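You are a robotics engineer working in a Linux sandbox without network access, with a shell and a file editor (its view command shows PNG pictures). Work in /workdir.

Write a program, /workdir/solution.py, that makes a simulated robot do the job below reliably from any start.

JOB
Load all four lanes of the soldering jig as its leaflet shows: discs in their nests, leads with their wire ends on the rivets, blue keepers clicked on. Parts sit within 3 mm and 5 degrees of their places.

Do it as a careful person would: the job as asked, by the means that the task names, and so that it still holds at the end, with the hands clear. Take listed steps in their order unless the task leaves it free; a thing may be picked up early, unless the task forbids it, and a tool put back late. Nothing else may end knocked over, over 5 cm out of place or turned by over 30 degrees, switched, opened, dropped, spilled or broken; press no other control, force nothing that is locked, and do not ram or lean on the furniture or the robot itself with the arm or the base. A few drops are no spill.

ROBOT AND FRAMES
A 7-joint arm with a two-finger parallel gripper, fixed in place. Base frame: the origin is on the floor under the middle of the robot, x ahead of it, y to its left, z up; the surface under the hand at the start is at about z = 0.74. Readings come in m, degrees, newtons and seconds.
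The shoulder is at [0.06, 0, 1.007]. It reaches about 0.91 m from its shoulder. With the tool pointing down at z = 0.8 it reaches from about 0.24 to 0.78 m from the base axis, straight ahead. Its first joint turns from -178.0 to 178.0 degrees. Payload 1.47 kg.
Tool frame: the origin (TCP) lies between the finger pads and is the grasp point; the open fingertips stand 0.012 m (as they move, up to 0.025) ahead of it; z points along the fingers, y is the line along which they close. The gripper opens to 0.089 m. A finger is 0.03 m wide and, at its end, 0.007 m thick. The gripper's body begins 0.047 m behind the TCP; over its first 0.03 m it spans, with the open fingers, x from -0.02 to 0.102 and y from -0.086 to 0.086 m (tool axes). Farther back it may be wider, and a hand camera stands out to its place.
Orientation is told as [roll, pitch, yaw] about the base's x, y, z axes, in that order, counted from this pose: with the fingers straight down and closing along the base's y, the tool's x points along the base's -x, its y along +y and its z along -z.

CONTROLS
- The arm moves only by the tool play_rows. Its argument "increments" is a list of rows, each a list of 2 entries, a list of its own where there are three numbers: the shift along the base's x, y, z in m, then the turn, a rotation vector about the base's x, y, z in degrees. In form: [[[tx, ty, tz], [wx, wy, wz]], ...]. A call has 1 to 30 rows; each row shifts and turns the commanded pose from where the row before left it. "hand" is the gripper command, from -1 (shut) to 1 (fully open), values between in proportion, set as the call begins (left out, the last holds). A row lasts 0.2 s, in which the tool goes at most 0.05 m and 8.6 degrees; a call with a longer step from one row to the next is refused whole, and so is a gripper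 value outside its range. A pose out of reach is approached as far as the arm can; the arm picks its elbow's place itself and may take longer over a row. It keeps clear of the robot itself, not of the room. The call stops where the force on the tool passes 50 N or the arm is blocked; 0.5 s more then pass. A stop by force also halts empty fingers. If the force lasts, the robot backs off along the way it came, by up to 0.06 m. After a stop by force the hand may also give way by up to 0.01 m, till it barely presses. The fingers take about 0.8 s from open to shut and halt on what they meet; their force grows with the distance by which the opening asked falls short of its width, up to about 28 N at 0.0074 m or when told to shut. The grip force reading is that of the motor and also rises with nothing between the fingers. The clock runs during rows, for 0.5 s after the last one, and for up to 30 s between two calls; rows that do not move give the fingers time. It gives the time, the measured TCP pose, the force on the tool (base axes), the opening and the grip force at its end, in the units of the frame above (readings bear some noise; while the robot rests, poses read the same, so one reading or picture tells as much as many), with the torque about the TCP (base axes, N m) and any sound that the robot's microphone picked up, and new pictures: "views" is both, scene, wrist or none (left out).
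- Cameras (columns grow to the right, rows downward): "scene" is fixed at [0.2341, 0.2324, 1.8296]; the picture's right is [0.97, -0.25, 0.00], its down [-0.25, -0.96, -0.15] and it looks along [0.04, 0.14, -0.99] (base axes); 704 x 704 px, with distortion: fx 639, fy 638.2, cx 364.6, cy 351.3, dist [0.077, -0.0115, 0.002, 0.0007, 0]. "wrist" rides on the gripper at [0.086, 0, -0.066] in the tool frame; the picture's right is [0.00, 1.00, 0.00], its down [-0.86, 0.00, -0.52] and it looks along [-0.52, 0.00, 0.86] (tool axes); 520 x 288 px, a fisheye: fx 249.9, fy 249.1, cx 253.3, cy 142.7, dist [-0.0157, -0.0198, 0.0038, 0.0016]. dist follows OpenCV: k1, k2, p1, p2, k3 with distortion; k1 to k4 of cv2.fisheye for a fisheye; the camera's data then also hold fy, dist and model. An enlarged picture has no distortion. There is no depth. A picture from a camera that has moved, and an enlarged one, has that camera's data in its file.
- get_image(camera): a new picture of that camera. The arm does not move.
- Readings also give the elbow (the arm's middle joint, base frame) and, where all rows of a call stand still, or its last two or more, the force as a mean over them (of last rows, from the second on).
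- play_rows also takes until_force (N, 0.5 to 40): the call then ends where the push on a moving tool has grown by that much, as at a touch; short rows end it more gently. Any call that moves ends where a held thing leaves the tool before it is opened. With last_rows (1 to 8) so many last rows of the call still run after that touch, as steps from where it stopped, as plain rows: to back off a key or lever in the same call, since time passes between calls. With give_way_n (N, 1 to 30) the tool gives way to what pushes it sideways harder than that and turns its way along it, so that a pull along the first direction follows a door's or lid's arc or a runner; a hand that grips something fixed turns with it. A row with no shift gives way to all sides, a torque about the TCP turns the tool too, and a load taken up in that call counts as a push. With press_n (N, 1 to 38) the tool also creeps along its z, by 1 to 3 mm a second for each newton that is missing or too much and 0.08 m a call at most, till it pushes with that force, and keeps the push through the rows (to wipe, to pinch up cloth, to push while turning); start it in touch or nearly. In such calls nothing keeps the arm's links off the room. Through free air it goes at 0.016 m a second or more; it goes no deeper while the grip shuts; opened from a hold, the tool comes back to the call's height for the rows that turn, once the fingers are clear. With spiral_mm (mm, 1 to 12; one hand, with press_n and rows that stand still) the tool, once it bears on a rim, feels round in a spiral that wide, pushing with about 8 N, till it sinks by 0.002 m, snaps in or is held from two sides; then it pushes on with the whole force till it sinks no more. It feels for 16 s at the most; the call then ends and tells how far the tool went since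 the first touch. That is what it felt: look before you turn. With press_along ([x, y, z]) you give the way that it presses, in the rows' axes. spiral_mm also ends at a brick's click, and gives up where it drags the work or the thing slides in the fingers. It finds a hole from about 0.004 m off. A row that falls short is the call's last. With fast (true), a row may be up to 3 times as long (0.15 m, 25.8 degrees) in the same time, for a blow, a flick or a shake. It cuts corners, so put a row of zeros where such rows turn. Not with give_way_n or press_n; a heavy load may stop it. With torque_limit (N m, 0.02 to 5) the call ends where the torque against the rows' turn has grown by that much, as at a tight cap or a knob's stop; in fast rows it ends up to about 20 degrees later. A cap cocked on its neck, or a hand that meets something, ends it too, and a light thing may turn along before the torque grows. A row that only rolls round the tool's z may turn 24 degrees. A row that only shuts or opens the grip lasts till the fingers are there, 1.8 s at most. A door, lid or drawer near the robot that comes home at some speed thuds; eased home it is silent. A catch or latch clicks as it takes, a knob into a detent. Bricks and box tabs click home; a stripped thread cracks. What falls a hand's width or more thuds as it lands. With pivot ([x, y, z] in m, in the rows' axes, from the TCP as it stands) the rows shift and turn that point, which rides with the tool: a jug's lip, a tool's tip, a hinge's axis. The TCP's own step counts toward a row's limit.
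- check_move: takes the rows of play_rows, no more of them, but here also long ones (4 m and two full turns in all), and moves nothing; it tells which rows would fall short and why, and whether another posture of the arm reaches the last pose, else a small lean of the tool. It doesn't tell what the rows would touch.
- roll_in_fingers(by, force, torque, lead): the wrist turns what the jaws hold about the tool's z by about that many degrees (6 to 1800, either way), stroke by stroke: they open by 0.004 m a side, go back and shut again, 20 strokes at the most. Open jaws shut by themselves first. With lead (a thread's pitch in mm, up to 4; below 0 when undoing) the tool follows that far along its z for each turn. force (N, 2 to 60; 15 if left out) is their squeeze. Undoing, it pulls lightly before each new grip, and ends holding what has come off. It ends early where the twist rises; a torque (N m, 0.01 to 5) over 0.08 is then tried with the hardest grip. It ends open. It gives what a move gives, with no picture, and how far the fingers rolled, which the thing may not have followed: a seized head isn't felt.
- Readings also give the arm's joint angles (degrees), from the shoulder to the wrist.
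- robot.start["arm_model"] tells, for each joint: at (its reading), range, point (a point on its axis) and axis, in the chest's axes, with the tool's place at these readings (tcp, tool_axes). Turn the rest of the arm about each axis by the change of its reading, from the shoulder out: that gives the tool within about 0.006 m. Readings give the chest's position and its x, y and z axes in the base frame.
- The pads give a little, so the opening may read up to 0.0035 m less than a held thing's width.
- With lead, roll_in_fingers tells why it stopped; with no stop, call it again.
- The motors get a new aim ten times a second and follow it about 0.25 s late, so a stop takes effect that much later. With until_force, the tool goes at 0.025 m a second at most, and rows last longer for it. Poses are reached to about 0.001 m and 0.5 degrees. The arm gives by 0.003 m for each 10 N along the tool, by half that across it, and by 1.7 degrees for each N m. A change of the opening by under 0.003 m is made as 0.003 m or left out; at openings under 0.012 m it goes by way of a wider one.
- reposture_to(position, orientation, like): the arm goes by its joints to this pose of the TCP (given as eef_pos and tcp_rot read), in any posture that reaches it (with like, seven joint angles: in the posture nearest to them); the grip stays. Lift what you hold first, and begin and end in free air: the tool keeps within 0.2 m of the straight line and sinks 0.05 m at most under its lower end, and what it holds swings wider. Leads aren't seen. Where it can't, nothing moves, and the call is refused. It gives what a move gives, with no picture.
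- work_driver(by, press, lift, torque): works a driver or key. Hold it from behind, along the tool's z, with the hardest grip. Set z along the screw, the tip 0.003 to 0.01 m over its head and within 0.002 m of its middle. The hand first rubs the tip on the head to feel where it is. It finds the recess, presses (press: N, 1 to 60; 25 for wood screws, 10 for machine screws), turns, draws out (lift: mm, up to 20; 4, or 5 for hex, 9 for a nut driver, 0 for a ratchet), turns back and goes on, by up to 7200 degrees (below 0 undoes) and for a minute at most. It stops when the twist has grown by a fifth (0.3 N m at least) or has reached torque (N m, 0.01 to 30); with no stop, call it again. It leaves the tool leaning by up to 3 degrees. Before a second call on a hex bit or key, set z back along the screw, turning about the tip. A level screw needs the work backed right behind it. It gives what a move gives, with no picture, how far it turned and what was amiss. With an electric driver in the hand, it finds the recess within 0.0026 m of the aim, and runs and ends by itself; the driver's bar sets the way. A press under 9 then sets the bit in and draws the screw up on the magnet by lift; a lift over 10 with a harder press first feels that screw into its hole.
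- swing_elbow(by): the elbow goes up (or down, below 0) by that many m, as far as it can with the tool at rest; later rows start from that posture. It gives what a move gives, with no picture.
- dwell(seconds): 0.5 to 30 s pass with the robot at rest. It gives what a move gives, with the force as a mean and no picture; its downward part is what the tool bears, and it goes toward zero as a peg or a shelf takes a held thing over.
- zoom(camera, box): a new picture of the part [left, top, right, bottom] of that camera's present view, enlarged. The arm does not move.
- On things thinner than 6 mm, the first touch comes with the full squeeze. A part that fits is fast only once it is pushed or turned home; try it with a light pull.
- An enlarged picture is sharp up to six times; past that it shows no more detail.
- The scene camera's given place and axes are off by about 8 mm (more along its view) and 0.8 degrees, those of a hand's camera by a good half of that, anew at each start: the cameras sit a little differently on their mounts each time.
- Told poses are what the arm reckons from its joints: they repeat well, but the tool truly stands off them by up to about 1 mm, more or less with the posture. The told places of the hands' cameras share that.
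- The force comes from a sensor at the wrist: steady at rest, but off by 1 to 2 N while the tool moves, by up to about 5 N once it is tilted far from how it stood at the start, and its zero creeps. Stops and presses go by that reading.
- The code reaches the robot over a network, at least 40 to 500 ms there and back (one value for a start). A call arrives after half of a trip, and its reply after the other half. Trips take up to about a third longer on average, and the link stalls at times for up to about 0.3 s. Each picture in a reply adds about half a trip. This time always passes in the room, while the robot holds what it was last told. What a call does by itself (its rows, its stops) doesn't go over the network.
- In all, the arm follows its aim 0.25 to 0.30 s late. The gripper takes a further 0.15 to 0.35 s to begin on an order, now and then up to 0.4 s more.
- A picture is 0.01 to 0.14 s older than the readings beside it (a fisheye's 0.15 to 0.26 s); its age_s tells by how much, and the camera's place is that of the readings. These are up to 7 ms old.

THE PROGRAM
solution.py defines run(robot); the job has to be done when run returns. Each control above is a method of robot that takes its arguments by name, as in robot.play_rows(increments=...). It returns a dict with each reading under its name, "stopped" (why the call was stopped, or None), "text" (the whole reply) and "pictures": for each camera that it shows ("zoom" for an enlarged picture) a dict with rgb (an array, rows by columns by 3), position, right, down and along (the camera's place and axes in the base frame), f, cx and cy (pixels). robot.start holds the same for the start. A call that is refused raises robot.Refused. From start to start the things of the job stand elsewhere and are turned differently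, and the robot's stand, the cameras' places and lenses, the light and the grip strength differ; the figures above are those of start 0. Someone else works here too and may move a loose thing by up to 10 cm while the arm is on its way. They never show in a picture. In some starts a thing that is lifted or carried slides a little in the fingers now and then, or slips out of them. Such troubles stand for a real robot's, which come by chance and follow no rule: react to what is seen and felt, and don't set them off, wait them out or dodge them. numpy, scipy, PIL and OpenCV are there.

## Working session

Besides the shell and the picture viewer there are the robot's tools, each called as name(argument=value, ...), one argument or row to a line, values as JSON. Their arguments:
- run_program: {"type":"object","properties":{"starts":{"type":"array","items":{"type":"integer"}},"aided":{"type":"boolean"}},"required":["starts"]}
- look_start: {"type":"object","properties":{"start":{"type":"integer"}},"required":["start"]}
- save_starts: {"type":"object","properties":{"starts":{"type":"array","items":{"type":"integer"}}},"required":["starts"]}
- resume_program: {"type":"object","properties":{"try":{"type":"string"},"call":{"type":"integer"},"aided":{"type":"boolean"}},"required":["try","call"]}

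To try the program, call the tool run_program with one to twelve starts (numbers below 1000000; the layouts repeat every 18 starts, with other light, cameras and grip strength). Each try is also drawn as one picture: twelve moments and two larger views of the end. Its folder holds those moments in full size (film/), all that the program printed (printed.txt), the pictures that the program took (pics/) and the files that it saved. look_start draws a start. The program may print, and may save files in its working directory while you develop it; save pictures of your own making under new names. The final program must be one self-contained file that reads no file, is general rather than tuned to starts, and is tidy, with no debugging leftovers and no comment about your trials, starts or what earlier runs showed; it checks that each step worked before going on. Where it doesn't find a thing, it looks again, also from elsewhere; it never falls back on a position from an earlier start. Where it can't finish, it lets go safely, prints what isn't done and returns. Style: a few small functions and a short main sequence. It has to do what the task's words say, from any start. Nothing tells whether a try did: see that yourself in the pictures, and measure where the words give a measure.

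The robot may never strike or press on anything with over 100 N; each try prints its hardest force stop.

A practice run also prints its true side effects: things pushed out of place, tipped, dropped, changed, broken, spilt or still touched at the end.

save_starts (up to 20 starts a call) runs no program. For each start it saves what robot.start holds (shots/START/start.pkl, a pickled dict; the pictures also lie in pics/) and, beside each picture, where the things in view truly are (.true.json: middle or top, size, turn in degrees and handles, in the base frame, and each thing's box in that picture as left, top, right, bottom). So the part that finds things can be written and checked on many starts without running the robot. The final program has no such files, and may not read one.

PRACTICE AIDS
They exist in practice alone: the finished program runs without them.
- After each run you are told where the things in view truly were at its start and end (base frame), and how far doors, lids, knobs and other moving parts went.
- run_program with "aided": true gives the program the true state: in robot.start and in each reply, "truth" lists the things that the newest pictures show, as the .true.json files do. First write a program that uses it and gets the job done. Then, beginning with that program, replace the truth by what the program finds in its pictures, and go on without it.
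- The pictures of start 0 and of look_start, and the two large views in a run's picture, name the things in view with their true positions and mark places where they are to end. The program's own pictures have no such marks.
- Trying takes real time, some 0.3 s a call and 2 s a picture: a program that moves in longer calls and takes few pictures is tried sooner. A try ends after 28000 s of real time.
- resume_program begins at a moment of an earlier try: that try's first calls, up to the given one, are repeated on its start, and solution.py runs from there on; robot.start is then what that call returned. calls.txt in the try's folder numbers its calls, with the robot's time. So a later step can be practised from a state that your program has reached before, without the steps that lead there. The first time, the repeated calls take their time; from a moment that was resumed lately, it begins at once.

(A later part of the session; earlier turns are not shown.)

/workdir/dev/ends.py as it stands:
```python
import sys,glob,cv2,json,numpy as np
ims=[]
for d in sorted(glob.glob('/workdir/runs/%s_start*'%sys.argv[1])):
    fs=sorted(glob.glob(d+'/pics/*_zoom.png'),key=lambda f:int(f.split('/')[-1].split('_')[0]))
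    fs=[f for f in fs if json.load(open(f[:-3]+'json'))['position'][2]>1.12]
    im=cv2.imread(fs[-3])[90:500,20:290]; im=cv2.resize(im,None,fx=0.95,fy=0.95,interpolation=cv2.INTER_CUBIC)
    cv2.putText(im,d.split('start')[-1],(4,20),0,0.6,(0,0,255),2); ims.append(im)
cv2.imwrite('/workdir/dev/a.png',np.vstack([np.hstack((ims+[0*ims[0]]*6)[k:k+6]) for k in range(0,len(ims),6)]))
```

run_program(
  starts=[191,192,193,194,195,196,197,198,199,200,201,202],
)

```text
start 191: the program ran to its end; ended at 894 s after 470 calls; force stops 0; side effects: none; picture: runs/036_start191/film.png
truly, at the start (base frame, m): black holder disc middle [0.603, 0.407, 0.751], turned 5.0 degrees; straight holder lead middle [0.134, 0.676, 0.766], turned -64.0 degrees; black holder disc middle [0.644, 0.361, 0.751], turned 116.0 degrees; straight holder lead middle [0.153, 0.638, 0.766], turned -64.0 degrees; black holder disc middle [0.47, 0.227, 0.751], turned 119.0 degrees; straight holder lead middle [0.172, 0.601, 0.766], turned -64.0 degrees; black holder disc middle [0.456, 0.562, 0.751], turned -48.0 degrees; straight holder lead middle [0.284, 0.508, 0.757], turned -39.0 degrees; blue keeper middle [0.433, 0.289, 0.747], turned -143.0 degrees; blue keeper middle [0.378, 0.223, 0.747], turned 24.0 degrees; blue keeper middle [0.399, 0.137, 0.747], turned -168.0 degrees; blue keeper middle [0.499, 0.324, 0.747], turned -87.0 degrees; lead rest middle [0.131, 0.604, 0.754], turned -64.0 degrees; yellow tray middle [-0.131, 0.697, 0.755], turned -45.0 degrees
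truly, at the end (base frame, m): black holder disc middle [0.41, 0.524, 0.773], turned -135.0 degrees; straight holder lead middle [0.333, 0.374, 0.77], turned -45.0 degrees; black holder disc middle [0.373, 0.56, 0.773], turned -135.0 degrees; straight holder lead middle [0.297, 0.411, 0.77], turned -45.0 degrees; black holder disc middle [0.446, 0.487, 0.773], turned -135.0 degrees; straight holder lead middle [0.37, 0.337, 0.77], turned -45.0 degrees; black holder disc middle [0.483, 0.45, 0.773], turned -135.0 degrees; straight holder lead middle [0.26, 0.448, 0.77], turned -45.0 degrees; blue keeper middle [0.347, 0.462, 0.785], turned 135.0 degrees; blue keeper middle [0.421, 0.388, 0.785], turned 135.0 degrees; blue keeper middle [0.384, 0.425, 0.785], turned 135.0 degrees; blue keeper middle [0.31, 0.499, 0.785], turned 135.0 degrees
All four lanes are loaded.

start 192: the program ran to its end; ended at 858 s after 511 calls; force stops 0; side effects: none; picture: runs/036_start192/film.png
truly, at the start (base frame, m): black holder disc middle [0.325, -0.307, 0.751], turned -90.0 degrees; straight holder lead middle [0.465, 0.245, 0.766], turned -81.0 degrees; black holder disc middle [0.597, -0.246, 0.751], turned -82.0 degrees; straight holder lead middle [0.471, 0.203, 0.766], turned -81.0 degrees; black holder disc middle [0.387, -0.353, 0.751], turned -149.0 degrees; straight holder lead middle [0.477, 0.162, 0.766], turned -81.0 degrees; black holder disc middle [0.538, -0.356, 0.751], turned -75.0 degrees; straight holder lead middle [0.481, 0.067, 0.749], turned 106.0 degrees; blue keeper middle [0.542, -0.294, 0.747], turned 21.0 degrees; blue keeper middle [0.658, -0.087, 0.747], turned 96.0 degrees; blue keeper middle [0.39, -0.243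, 0.747], turned 11.0 degrees; blue keeper middle [0.648, -0.276, 0.747], turned 14.0 degrees
truly, at the end (base frame, m): black holder disc middle [0.611, -0.173, 0.773], turned -180.0 degrees; straight holder lead middle [0.45, -0.173, 0.77], turned -90.0 degrees; black holder disc middle [0.611, -0.016, 0.773], turned 180.0 degrees; straight holder lead middle [0.451, -0.121, 0.77], turned -90.0 degrees; black holder disc middle [0.61, -0.12, 0.773], turned -179.0 degrees; straight holder lead middle [0.45, -0.069, 0.77], turned -90.0 degrees; black holder disc middle [0.611, -0.069, 0.773], turned -178.0 degrees; straight holder lead middle [0.45, -0.017, 0.77], turned -90.0 degrees; blue keeper middle [0.522, -0.069, 0.785], turned 90.0 degrees; blue keeper middle [0.522, -0.173, 0.785], turned 90.0 degrees; blue keeper middle [0.522, -0.121, 0.785], turned 90.0 degrees; blue keeper middle [0.522, -0.017, 0.785], turned 90.0 degrees
All four lanes are loaded.

start 193: the program ran to its end; ended at 1268 s after 671 calls; force stops 0; side effects: none; picture: runs/036_start193/film.png
truly, at the start (base frame, m): black holder disc middle [0.617, -0.179, 0.751], turned -53.0 degrees; straight holder lead middle [0.457, 0.258, 0.766], turned -90.0 degrees; black holder disc middle [0.612, -0.243, 0.751], turned -137.0 degrees; straight holder lead middle [0.436, 0.317, 0.747], turned 90.0 degrees; black holder disc middle [0.499, -0.21, 0.751], turned -20.0 degrees; straight holder lead middle [0.456, 0.174, 0.766], turned -90.0 degrees; black holder disc middle [0.525, -0.267, 0.751], turned -108.0 degrees; straight holder lead middle [0.435, -0.012, 0.755], turned 156.0 degrees; blue keeper middle [0.306, -0.254, 0.747], turned 163.0 degrees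; blue keeper middle [0.305, -0.333, 0.747], turned 153.0 degrees; blue keeper middle [0.372, -0.287, 0.747], turned -15.0 degrees; blue keeper middle [0.628, -0.31, 0.747], turned -150.0 degrees
truly, at the end (base frame, m): black holder disc middle [0.61, -0.071, 0.773], turned -180.0 degrees; straight holder lead middle [0.45, -0.019, 0.77], turned -90.0 degrees; black holder disc middle [0.609, -0.123, 0.773], turned -178.0 degrees; straight holder lead middle [0.449, 0.034, 0.77], turned -90.0 degrees; black holder disc middle [0.609, 0.033, 0.773], turned -179.0 degrees; straight holder lead middle [0.45, -0.071, 0.77], turned -90.0 degrees; black holder disc middle [0.61, -0.019, 0.773], turned -180.0 degrees; straight holder lead middle [0.45, -0.122, 0.77], turned -90.0 degrees; blue keeper middle [0.522, 0.033, 0.785], turned 90.0 degrees; blue keeper middle [0.522, -0.019, 0.785], turned 90.0 degrees; blue keeper middle [0.522, -0.071, 0.785], turned 90.0 degrees; blue keeper middle [0.522, -0.123, 0.785], turned 90.0 degrees
Setback: the disc slipped out of the fingers.
Setback: the disc slipped out of the fingers.
Setback: the lead slipped out of the fingers.
All four lanes are loaded.

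start 194: the program ran to its end; ended at 910 s after 498 calls; force stops 0; side effects: none; picture: runs/036_start194/film.png
truly, at the start (base frame, m): black holder disc middle [0.399, 0.057, 0.751], turned 65.0 degrees; straight holder lead middle [0.147, 0.57, 0.766], turned -44.0 degrees; black holder disc middle [0.724, 0.376, 0.751], turned -5.0 degrees; straight holder lead middle [0.106, 0.654, 0.747], turned -48.0 degrees; black holder disc middle [0.615, 0.407, 0.751], turned 108.0 degrees; straight holder lead middle [0.208, 0.512, 0.766], turned -44.0 degrees; black holder disc middle [0.531, 0.291, 0.751], turned 19.0 degrees; straight holder lead middle [0.238, 0.482, 0.766], turned -44.0 degrees; blue keeper middle [0.367, 0.107, 0.747], turned 100.0 degrees; blue keeper middle [0.414, 0.202, 0.747], turned 146.0 degrees; blue keeper middle [0.611, 0.252, 0.747], turned -157.0 degrees; blue keeper middle [0.476, 0.246, 0.747], turned -46.0 degrees; lead rest middle [0.168, 0.501, 0.754], turned -44.0 degrees
truly, at the end (base frame, m): black holder disc middle [0.445, 0.488, 0.773], turned -136.0 degrees; straight holder lead middle [0.369, 0.339, 0.77], turned -45.0 degrees; black holder disc middle [0.519, 0.415, 0.773], turned -135.0 degrees; straight holder lead middle [0.295, 0.412, 0.77], turned -45.0 degrees; black holder disc middle [0.409, 0.525, 0.773], turned -135.0 degrees; straight holder lead middle [0.406, 0.302, 0.77], turned -45.0 degrees; black holder disc middle [0.481, 0.451, 0.773], turned -136.0 degrees; straight holder lead middle [0.332, 0.375, 0.77], turned -45.0 degrees; blue keeper middle [0.456, 0.353, 0.785], turned 135.0 degrees; blue keeper middle [0.419, 0.39, 0.785], turned 135.0 degrees; blue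 keeper middle [0.346, 0.463, 0.785], turned 135.0 degrees; blue keeper middle [0.383, 0.426, 0.785], turned 135.0 degrees
All four lanes are loaded.

start 195: the program ran to its end; ended at 1279 s after 723 calls; force stops 0; side effects: none; picture: runs/036_start195/film.png
truly, at the start (base frame, m): black holder disc middle [0.721, 0.238, 0.751], turned 10.0 degrees; straight holder lead middle [0.294, 0.506, 0.766], turned -44.0 degrees; black holder disc middle [0.514, 0.064, 0.751], turned -45.0 degrees; straight holder lead middle [0.237, 0.552, 0.747], turned 142.0 degrees; black holder disc middle [0.621, 0.153, 0.751], turned -16.0 degrees; straight holder lead middle [0.355, 0.448, 0.766], turned -44.0 degrees; black holder disc middle [0.591, 0.054, 0.751], turned 119.0 degrees; straight holder lead middle [0.444, 0.433, 0.753], turned 150.0 degrees; blue keeper middle [0.752, 0.332, 0.747], turned -58.0 degrees; blue keeper middle [0.791, 0.253, 0.747], turned -49.0 degrees; blue keeper middle [0.701, 0.155, 0.747], turned -97.0 degrees; blue keeper middle [0.794, 0.166, 0.747], turned 161.0 degrees; lead rest middle [0.315, 0.437, 0.754], turned -44.0 degrees
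truly, at the end (base frame, m): black holder disc middle [0.587, 0.418, 0.773], turned -135.0 degrees; straight holder lead middle [0.547, 0.231, 0.77], turned -45.0 degrees; black holder disc middle [0.624, 0.381, 0.773], turned -135.0 degrees; straight holder lead middle [0.436, 0.341, 0.77], turned -45.0 degrees; black holder disc middle [0.661, 0.344, 0.773], turned -135.0 degrees; straight holder lead middle [0.51, 0.267, 0.77], turned -45.0 degrees; black holder disc middle [0.55, 0.455, 0.773], turned -134.0 degrees; straight holder lead middle [0.473, 0.305, 0.77], turned -45.0 degrees; blue keeper middle [0.524, 0.356, 0.785], turned 135.0 degrees; blue keeper middle [0.487, 0.392, 0.785], turned 135.0 degrees; blue keeper middle [0.561, 0.319, 0.785], turned 135.0 degrees; blue keeper middle [0.598, 0.282, 0.785], turned 135.0 degrees; leaflet middle [0.755, 0.555, 0.873], turned -45.0 degrees; lead rest middle [0.315, 0.437, 0.754], turned -44.0 degrees
Setback: the disc slipped out of the fingers.
Setback: the lead slipped out of the fingers.
Setback: the keeper slipped out of the fingers.
All four lanes are loaded.

start 196: the program ran to its end; ended at 1137 s after 648 calls; force stops 0; side effects: none; picture: runs/036_start196/film.png
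truly, at the start (base frame, m): black holder disc middle [0.491, 0.281, 0.751], turned 129.0 degrees; straight holder lead middle [0.138, 0.573, 0.766], turned -45.0 degrees; black holder disc middle [0.464, 0.233, 0.751], turned -179.0 degrees; straight holder lead middle [0.167, 0.544, 0.766], turned -45.0 degrees; black holder disc middle [0.697, 0.368, 0.751], turned -69.0 degrees; straight holder lead middle [0.197, 0.514, 0.766], turned -45.0 degrees; black holder disc middle [0.578, 0.33, 0.751], turned 170.0 degrees; straight holder lead middle [0.327, 0.504, 0.754], turned 124.0 degrees; blue keeper middle [0.475, 0.129, 0.747], turned 61.0 degrees; blue keeper middle [0.405, 0.085, 0.747], turned -4.0 degrees; blue keeper middle [0.399, 0.171, 0.747], turned 16.0 degrees; blue keeper middle [0.603, 0.245, 0.747], turned -106.0 degrees; lead rest middle [0.157, 0.504, 0.754], turned -45.0 degrees
truly, at the end (base frame, m): black holder disc middle [0.481, 0.452, 0.773], turned -135.0 degrees; straight holder lead middle [0.331, 0.375, 0.77], turned -45.0 degrees; black holder disc middle [0.444, 0.489, 0.773], turned -135.0 degrees; straight holder lead middle [0.368, 0.339, 0.77], turned -45.0 degrees; black holder disc middle [0.518, 0.415, 0.773], turned -135.0 degrees; straight holder lead middle [0.405, 0.302, 0.77], turned -45.0 degrees; black holder disc middle [0.409, 0.525, 0.773], turned -134.0 degrees; straight holder lead middle [0.295, 0.412, 0.77], turned -45.0 degrees; blue keeper middle [0.346, 0.463, 0.785], turned 135.0 degrees; blue keeper middle [0.383, 0.426, 0.785], turned 135.0 degrees; blue keeper middle [0.419, 0.39, 0.785], turned 135.0 degrees; blue keeper middle [0.456, 0.353, 0.785], turned 135.0 degrees; leaflet middle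 [0.567, 0.658, 0.873], turned -48.0 degrees; lead rest middle [0.157, 0.504, 0.754], turned -45.0 degrees
Setback: the lead did not go into its place.
Setback: the keeper could not be lifted cleanly.
All four lanes are loaded.

start 197: the program ran to its end; ended at 1154 s after 512 calls; force stops 0; side effects: none; picture: runs/036_start197/film.png
truly, at the start (base frame, m): black holder disc middle [0.561, 0.232, 0.751], turned -65.0 degrees; straight holder lead middle [0.131, 0.743, 0.747], turned -58.0 degrees; black holder disc middle [0.495, 0.351, 0.751], turned 150.0 degrees; straight holder lead middle [0.195, 0.632, 0.766], turned -43.0 degrees; black holder disc middle [0.413, 0.257, 0.751], turned -120.0 degrees; straight holder lead middle [0.226, 0.603, 0.766], turned -43.0 degrees; black holder disc middle [0.604, 0.307, 0.751], turned 53.0 degrees; straight holder lead middle [0.257, 0.575, 0.766], turned -43.0 degrees; blue keeper middle [0.417, 0.169, 0.747], turned 10.0 degrees; blue keeper middle [0.6, 0.382, 0.747], turned 87.0 degrees; blue keeper middle [0.486, 0.24, 0.747], turned 56.0 degrees; blue keeper middle [0.47, 0.155, 0.747], turned -127.0 degrees; lead rest middle [0.187, 0.592, 0.754], turned -43.0 degrees
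truly, at the end (base frame, m): black holder disc middle [0.444, 0.632, 0.773], turned -135.0 degrees; straight holder lead middle [0.441, 0.408, 0.77], turned -45.0 degrees; black holder disc middle [0.518, 0.558, 0.773], turned -135.0 degrees; straight holder lead middle [0.33, 0.517, 0.77], turned -45.0 degrees; black holder disc middle [0.555, 0.521, 0.773], turned -135.0 degrees; straight holder lead middle [0.367, 0.481, 0.77], turned -45.0 degrees; black holder disc middle [0.481, 0.595, 0.773], turned -135.0 degrees; straight holder lead middle [0.404, 0.444, 0.77], turned -45.0 degrees; blue keeper middle [0.455, 0.496, 0.785], turned 135.0 degrees; blue keeper middle [0.418, 0.532, 0.785], turned 135.0 degrees; blue keeper middle [0.491, 0.459, 0.785], turned 135.0 degrees; blue keeper middle [0.381, 0.569, 0.785], turned 135.0 degrees
Setback: the disc is not where it seemed to be.
All four lanes are loaded.

start 198: the program ran to its end; ended at 886 s after 484 calls; force stops 0; side effects: none; picture: runs/036_start198/film.png
truly, at the start (base frame, m): black holder disc middle [0.526, 0.209, 0.751], turned 67.0 degrees; straight holder lead middle [0.176, 0.591, 0.766], turned -42.0 degrees; black holder disc middle [0.74, 0.362, 0.751], turned -137.0 degrees; straight holder lead middle [0.138, 0.669, 0.747], turned -54.0 degrees; black holder disc middle [0.665, 0.253, 0.751], turned 74.0 degrees; straight holder lead middle [0.239, 0.535, 0.766], turned -42.0 degrees; black holder disc middle [0.452, 0.179, 0.751], turned -72.0 degrees; straight holder lead middle [0.441, 0.484, 0.755], turned -130.0 degrees; blue keeper middle [0.686, 0.389, 0.747], turned -43.0 degrees; blue keeper middle [0.578, 0.244, 0.747], turned -45.0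 degrees; blue keeper middle [0.458, 0.254, 0.747], turned 61.0 degrees; blue keeper middle [0.641, 0.317, 0.747], turned -54.0 degrees
truly, at the end (base frame, m): black holder disc middle [0.554, 0.451, 0.773], turned -135.0 degrees; straight holder lead middle [0.367, 0.411, 0.77], turned -45.0 degrees; black holder disc middle [0.444, 0.562, 0.773], turned -136.0 degrees; straight holder lead middle [0.403, 0.374, 0.77], turned -45.0 degrees; black holder disc middle [0.48, 0.524, 0.773], turned -135.0 degrees; straight holder lead middle [0.33, 0.448, 0.77], turned -45.0 degrees; black holder disc middle [0.517, 0.488, 0.773], turned -135.0 degrees; straight holder lead middle [0.44, 0.338, 0.77], turned -45.0 degrees; blue keeper middle [0.418, 0.462, 0.785], turned 135.0 degrees; blue keeper middle [0.455, 0.425, 0.785], turned 135.0 degrees; blue keeper middle [0.491, 0.388, 0.785], turned 135.0 degrees; blue keeper middle [0.381, 0.499, 0.785], turned 135.0 degrees
All four lanes are loaded.

start 199: the program ran to its end; ended at 1107 s after 489 calls; force stops 0; side effects: none; picture: runs/036_start199/film.png
truly, at the start (base frame, m): black holder disc middle [0.49, 0.246, 0.751], turned 169.0 degrees; straight holder lead middle [0.212, 0.632, 0.766], turned -45.0 degrees; black holder disc middle [0.769, 0.386, 0.751], turned 5.0 degrees; straight holder lead middle [0.242, 0.603, 0.766], turned -45.0 degrees; black holder disc middle [0.622, 0.42, 0.751], turned -54.0 degrees; straight holder lead middle [0.199, 0.697, 0.747], turned -44.0 degrees; black holder disc middle [0.56, 0.166, 0.751], turned 179.0 degrees; straight holder lead middle [0.378, 0.57, 0.756], turned 125.0 degrees; blue keeper middle [0.695, 0.321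, 0.747], turned -63.0 degrees; blue keeper middle [0.519, 0.197, 0.747], turned 49.0 degrees; blue keeper middle [0.649, 0.286, 0.747], turned 176.0 degrees; blue keeper middle [0.551, 0.307, 0.747], turned 145.0 degrees; lead rest middle [0.232, 0.563, 0.754], turned -45.0 degrees
truly, at the end (base frame, m): black holder disc middle [0.516, 0.56, 0.773], turned -136.0 degrees; straight holder lead middle [0.439, 0.41, 0.77], turned -45.0 degrees; black holder disc middle [0.589, 0.486, 0.773], turned -135.0 degrees; straight holder lead middle [0.476, 0.373, 0.77], turned -45.0 degrees; black holder disc middle [0.552, 0.523, 0.773], turned -135.0 degrees; straight holder lead middle [0.402, 0.446, 0.77], turned -45.0 degrees; black holder disc middle [0.479, 0.596, 0.773], turned -135.0 degrees; straight holder lead middle [0.365, 0.482, 0.77], turned -45.0 degrees; blue keeper middle [0.416, 0.534, 0.785], turned -45.0 degrees; blue keeper middle [0.527, 0.424, 0.785], turned 135.0 degrees; blue keeper middle [0.49, 0.46, 0.785], turned 135.0 degrees; blue keeper middle [0.453, 0.497, 0.785], turned 135.0 degrees
All four lanes are loaded.

start 200: the program ran to its end; ended at 1216 s after 639 calls; force stops 0; side effects: none; picture: runs/036_start200/film.png
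truly, at the start (base frame, m): black holder disc middle [0.713, 0.261, 0.751], turned -62.0 degrees; straight holder lead middle [0.14, 0.551, 0.747], turned 136.0 degrees; black holder disc middle [0.49, 0.038, 0.751], turned 68.0 degrees; straight holder lead middle [0.203, 0.508, 0.766], turned -45.0 degrees; black holder disc middle [0.65, 0.242, 0.751], turned -86.0 degrees; straight holder lead middle [0.232, 0.478, 0.766], turned -45.0 degrees; black holder disc middle [0.346, 0.104, 0.751], turned 67.0 degrees; straight holder lead middle [0.33, 0.424, 0.757], turned 151.0 degrees; blue keeper middle [0.553, 0.098, 0.747], turned 162.0 degrees; blue keeper middle [0.462, 0.081, 0.747], turned 63.0 degrees; blue keeper middle [0.278, 0.164, 0.747], turned 48.0 degrees; blue keeper middle [0.442, 0.157, 0.747], turned 151.0 degrees; lead rest middle [0.193, 0.468, 0.754], turned -45.0 degrees; yellow tray middle [-0.06, 0.626, 0.755], turned -45.0 degrees
truly, at the end (base frame, m): black holder disc middle [0.554, 0.379, 0.773], turned -135.0 degrees; straight holder lead middle [0.33, 0.377, 0.77], turned -45.0 degrees; black holder disc middle [0.481, 0.454, 0.773], turned -135.0 degrees; straight holder lead middle [0.403, 0.303, 0.77], turned -45.0 degrees; black holder disc middle [0.444, 0.49, 0.773], turned -135.0 degrees; straight holder lead middle [0.44, 0.267, 0.77], turned -45.0 degrees; black holder disc middle [0.518, 0.417, 0.773], turned -133.0 degrees; straight holder lead middle [0.367, 0.339, 0.77], turned -45.0 degrees; blue keeper middle [0.381, 0.428, 0.785], turned 135.0 degrees; blue keeper middle [0.455, 0.354, 0.785], turned 135.0 degrees; blue keeper middle [0.491, 0.317, 0.785], turned 135.0 degrees; blue keeper middle [0.418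, 0.391, 0.785], turned 135.0 degrees
Setback: the lead slipped out of the fingers.
All four lanes are loaded.

start 201: the program ran to its end; ended at 887 s after 511 calls; force stops 0; side effects: none; picture: runs/036_start201/film.png
truly, at the start (base frame, m): black holder disc middle [0.428, -0.315, 0.751], turned -26.0 degrees; straight holder lead middle [0.399, 0.199, 0.766], turned -88.0 degrees; black holder disc middle [0.589, -0.311, 0.751], turned -103.0 degrees; straight holder lead middle [0.434, 0.268, 0.747], turned -97.0 degrees; black holder disc middle [0.234, -0.318, 0.751], turned 27.0 degrees; straight holder lead middle [0.402, 0.115, 0.766], turned -88.0 degrees; black holder disc middle [0.516, -0.277, 0.751], turned -137.0 degrees; straight holder lead middle [0.483, 0.028, 0.747], turned 87.0 degrees; blue keeper middle [0.484, -0.37, 0.747], turned -18.0 degrees; blue keeper middle [0.401, -0.257, 0.747], turned -142.0 degrees; blue keeper middle [0.325, -0.251, 0.747], turned -38.0 degrees; blue keeper middle [0.327, -0.35, 0.747], turned 151.0 degrees
truly, at the end (base frame, m): black holder disc middle [0.56, -0.174, 0.773], turned -180.0 degrees; straight holder lead middle [0.4, -0.121, 0.77], turned -90.0 degrees; black holder disc middle [0.561, -0.018, 0.773], turned 180.0 degrees; straight holder lead middle [0.4, -0.173, 0.77], turned -90.0 degrees; black holder disc middle [0.56, -0.122, 0.773], turned 180.0 degrees; straight holder lead middle [0.4, -0.07, 0.77], turned -90.0 degrees; black holder disc middle [0.56, -0.07, 0.773], turned -180.0 degrees; straight holder lead middle [0.4, -0.018, 0.77], turned -90.0 degrees; blue keeper middle [0.472, -0.017, 0.785], turned 90.0 degrees; blue keeper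 middle [0.472, -0.173, 0.785], turned -90.0 degrees; blue keeper middle [0.472, -0.121, 0.785], turned 90.0 degrees; blue keeper middle [0.472, -0.069, 0.785], turned 90.0 degrees
All four lanes are loaded.

start 202: the program ran to its end; ended at 937 s after 488 calls; force stops 0; side effects: none; picture: runs/036_start202/film.png
truly, at the start (base frame, m): black holder disc middle [0.523, -0.185, 0.751], turned -6.0 degrees; straight holder lead middle [0.464, 0.385, 0.757], turned -84.0 degrees; black holder disc middle [0.289, -0.143, 0.751], turned -49.0 degrees; straight holder lead middle [0.509, 0.313, 0.766], turned -90.0 degrees; black holder disc middle [0.493, -0.273, 0.751], turned -118.0 degrees; straight holder lead middle [0.466, -0.062, 0.756], turned -178.0 degrees; black holder disc middle [0.654, -0.058, 0.751], turned -112.0 degrees; straight holder lead middle [0.512, 0.182, 0.747], turned -97.0 degrees; blue keeper middle [0.371, -0.255, 0.747], turned 86.0 degrees; blue keeper middle [0.374, -0.182, 0.747], turned -99.0 degrees; blue keeper middle [0.319, -0.206, 0.747], turned -103.0 degrees; blue keeper middle [0.583, -0.178, 0.747], turned -160.0 degrees
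truly, at the end (base frame, m): black holder disc middle [0.61, -0.021, 0.773], turned 180.0 degrees; straight holder lead middle [0.45, 0.031, 0.77], turned -90.0 degrees; black holder disc middle [0.61, 0.031, 0.773], turned -180.0 degrees; straight holder lead middle [0.449, -0.021, 0.77], turned -90.0 degrees; black holder disc middle [0.61, 0.084, 0.773], turned -180.0 degrees; straight holder lead middle [0.45, -0.073, 0.77], turned -90.0 degrees; black holder disc middle [0.61, -0.073, 0.773], turned -180.0 degrees; straight holder lead middle [0.449, 0.083, 0.77], turned -90.0 degrees; blue keeper middle [0.522, 0.083, 0.785], turned 90.0 degrees; blue keeper middle [0.522, -0.073, 0.785], turned 90.0 degrees; blue keeper middle [0.522, -0.021, 0.785], turned 90.0 degrees; blue keeper middle [0.522, 0.031, 0.785], turned 90.0 degrees
All four lanes are loaded.
```

```bash
cd /workdir; python3 dev/ends.py 036; cmp solution.py dev/final_036.py && cmp solution.py runs/036_start202/solution.py && echo same; grep -nE "open\(|pickle|truth|imwrite|np\.load|import os|time\.sleep" solution.py; grep -n "print(" solution.py; cat runs/036_start*/printed.txt | sort | uniq -c
```

```text
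same
1647:            print(f"Setback: {trouble}.")
1659:        return print(f"Nothing is loaded: {trouble}.")
1662:    print(f"Not loaded: {', '.join(missing)}." if missing else "All four lanes are loaded.")
     12 All four lanes are loaded.
      1 Setback: the disc is not where it seemed to be.
      3 Setback: the disc slipped out of the fingers.
      1 Setback: the keeper could not be lifted cleanly.
      1 Setback: the keeper slipped out of the fingers.
      1 Setback: the lead did not go into its place.
      3 Setback: the lead slipped out of the fingers.
```

View /workdir/dev/a.png

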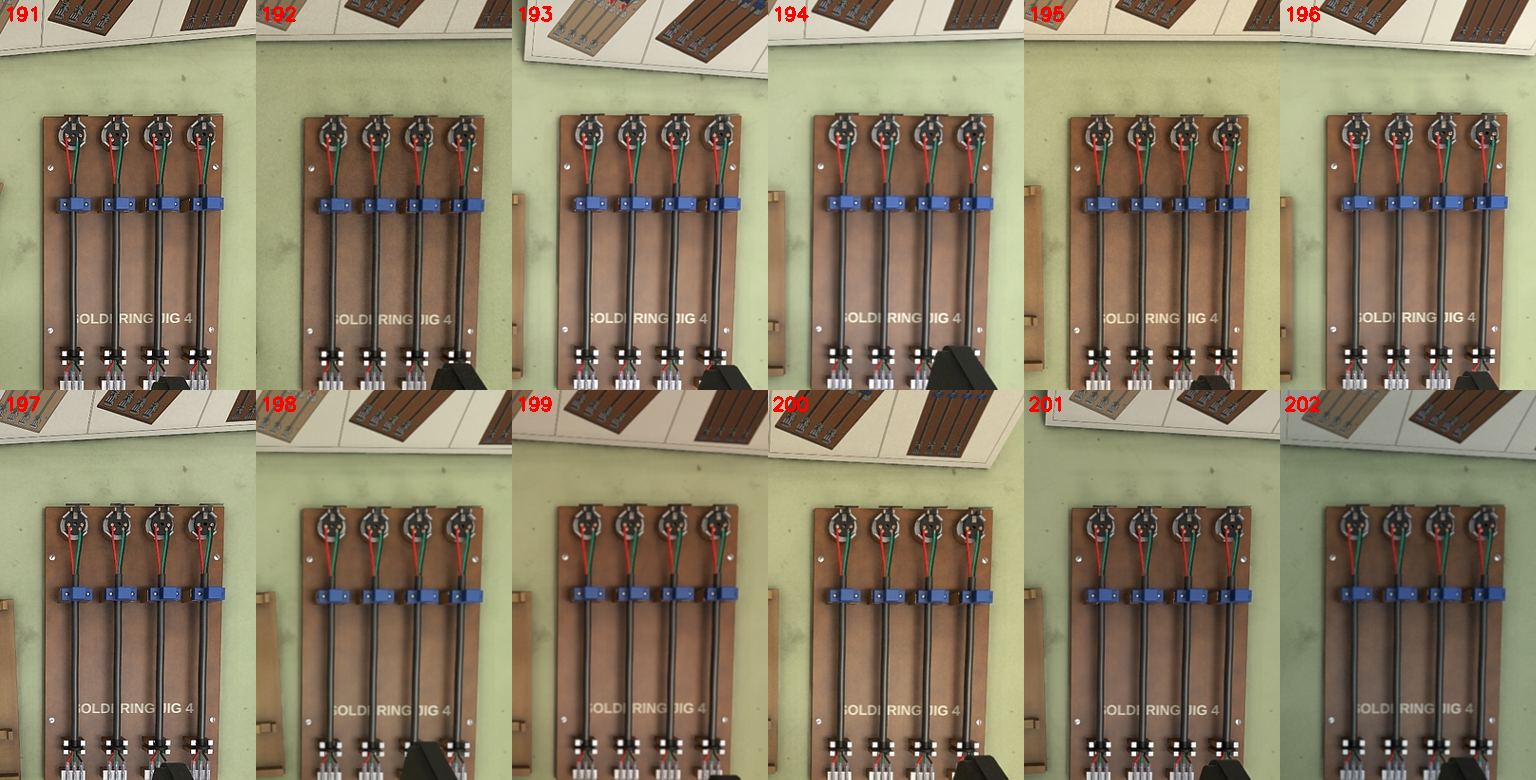

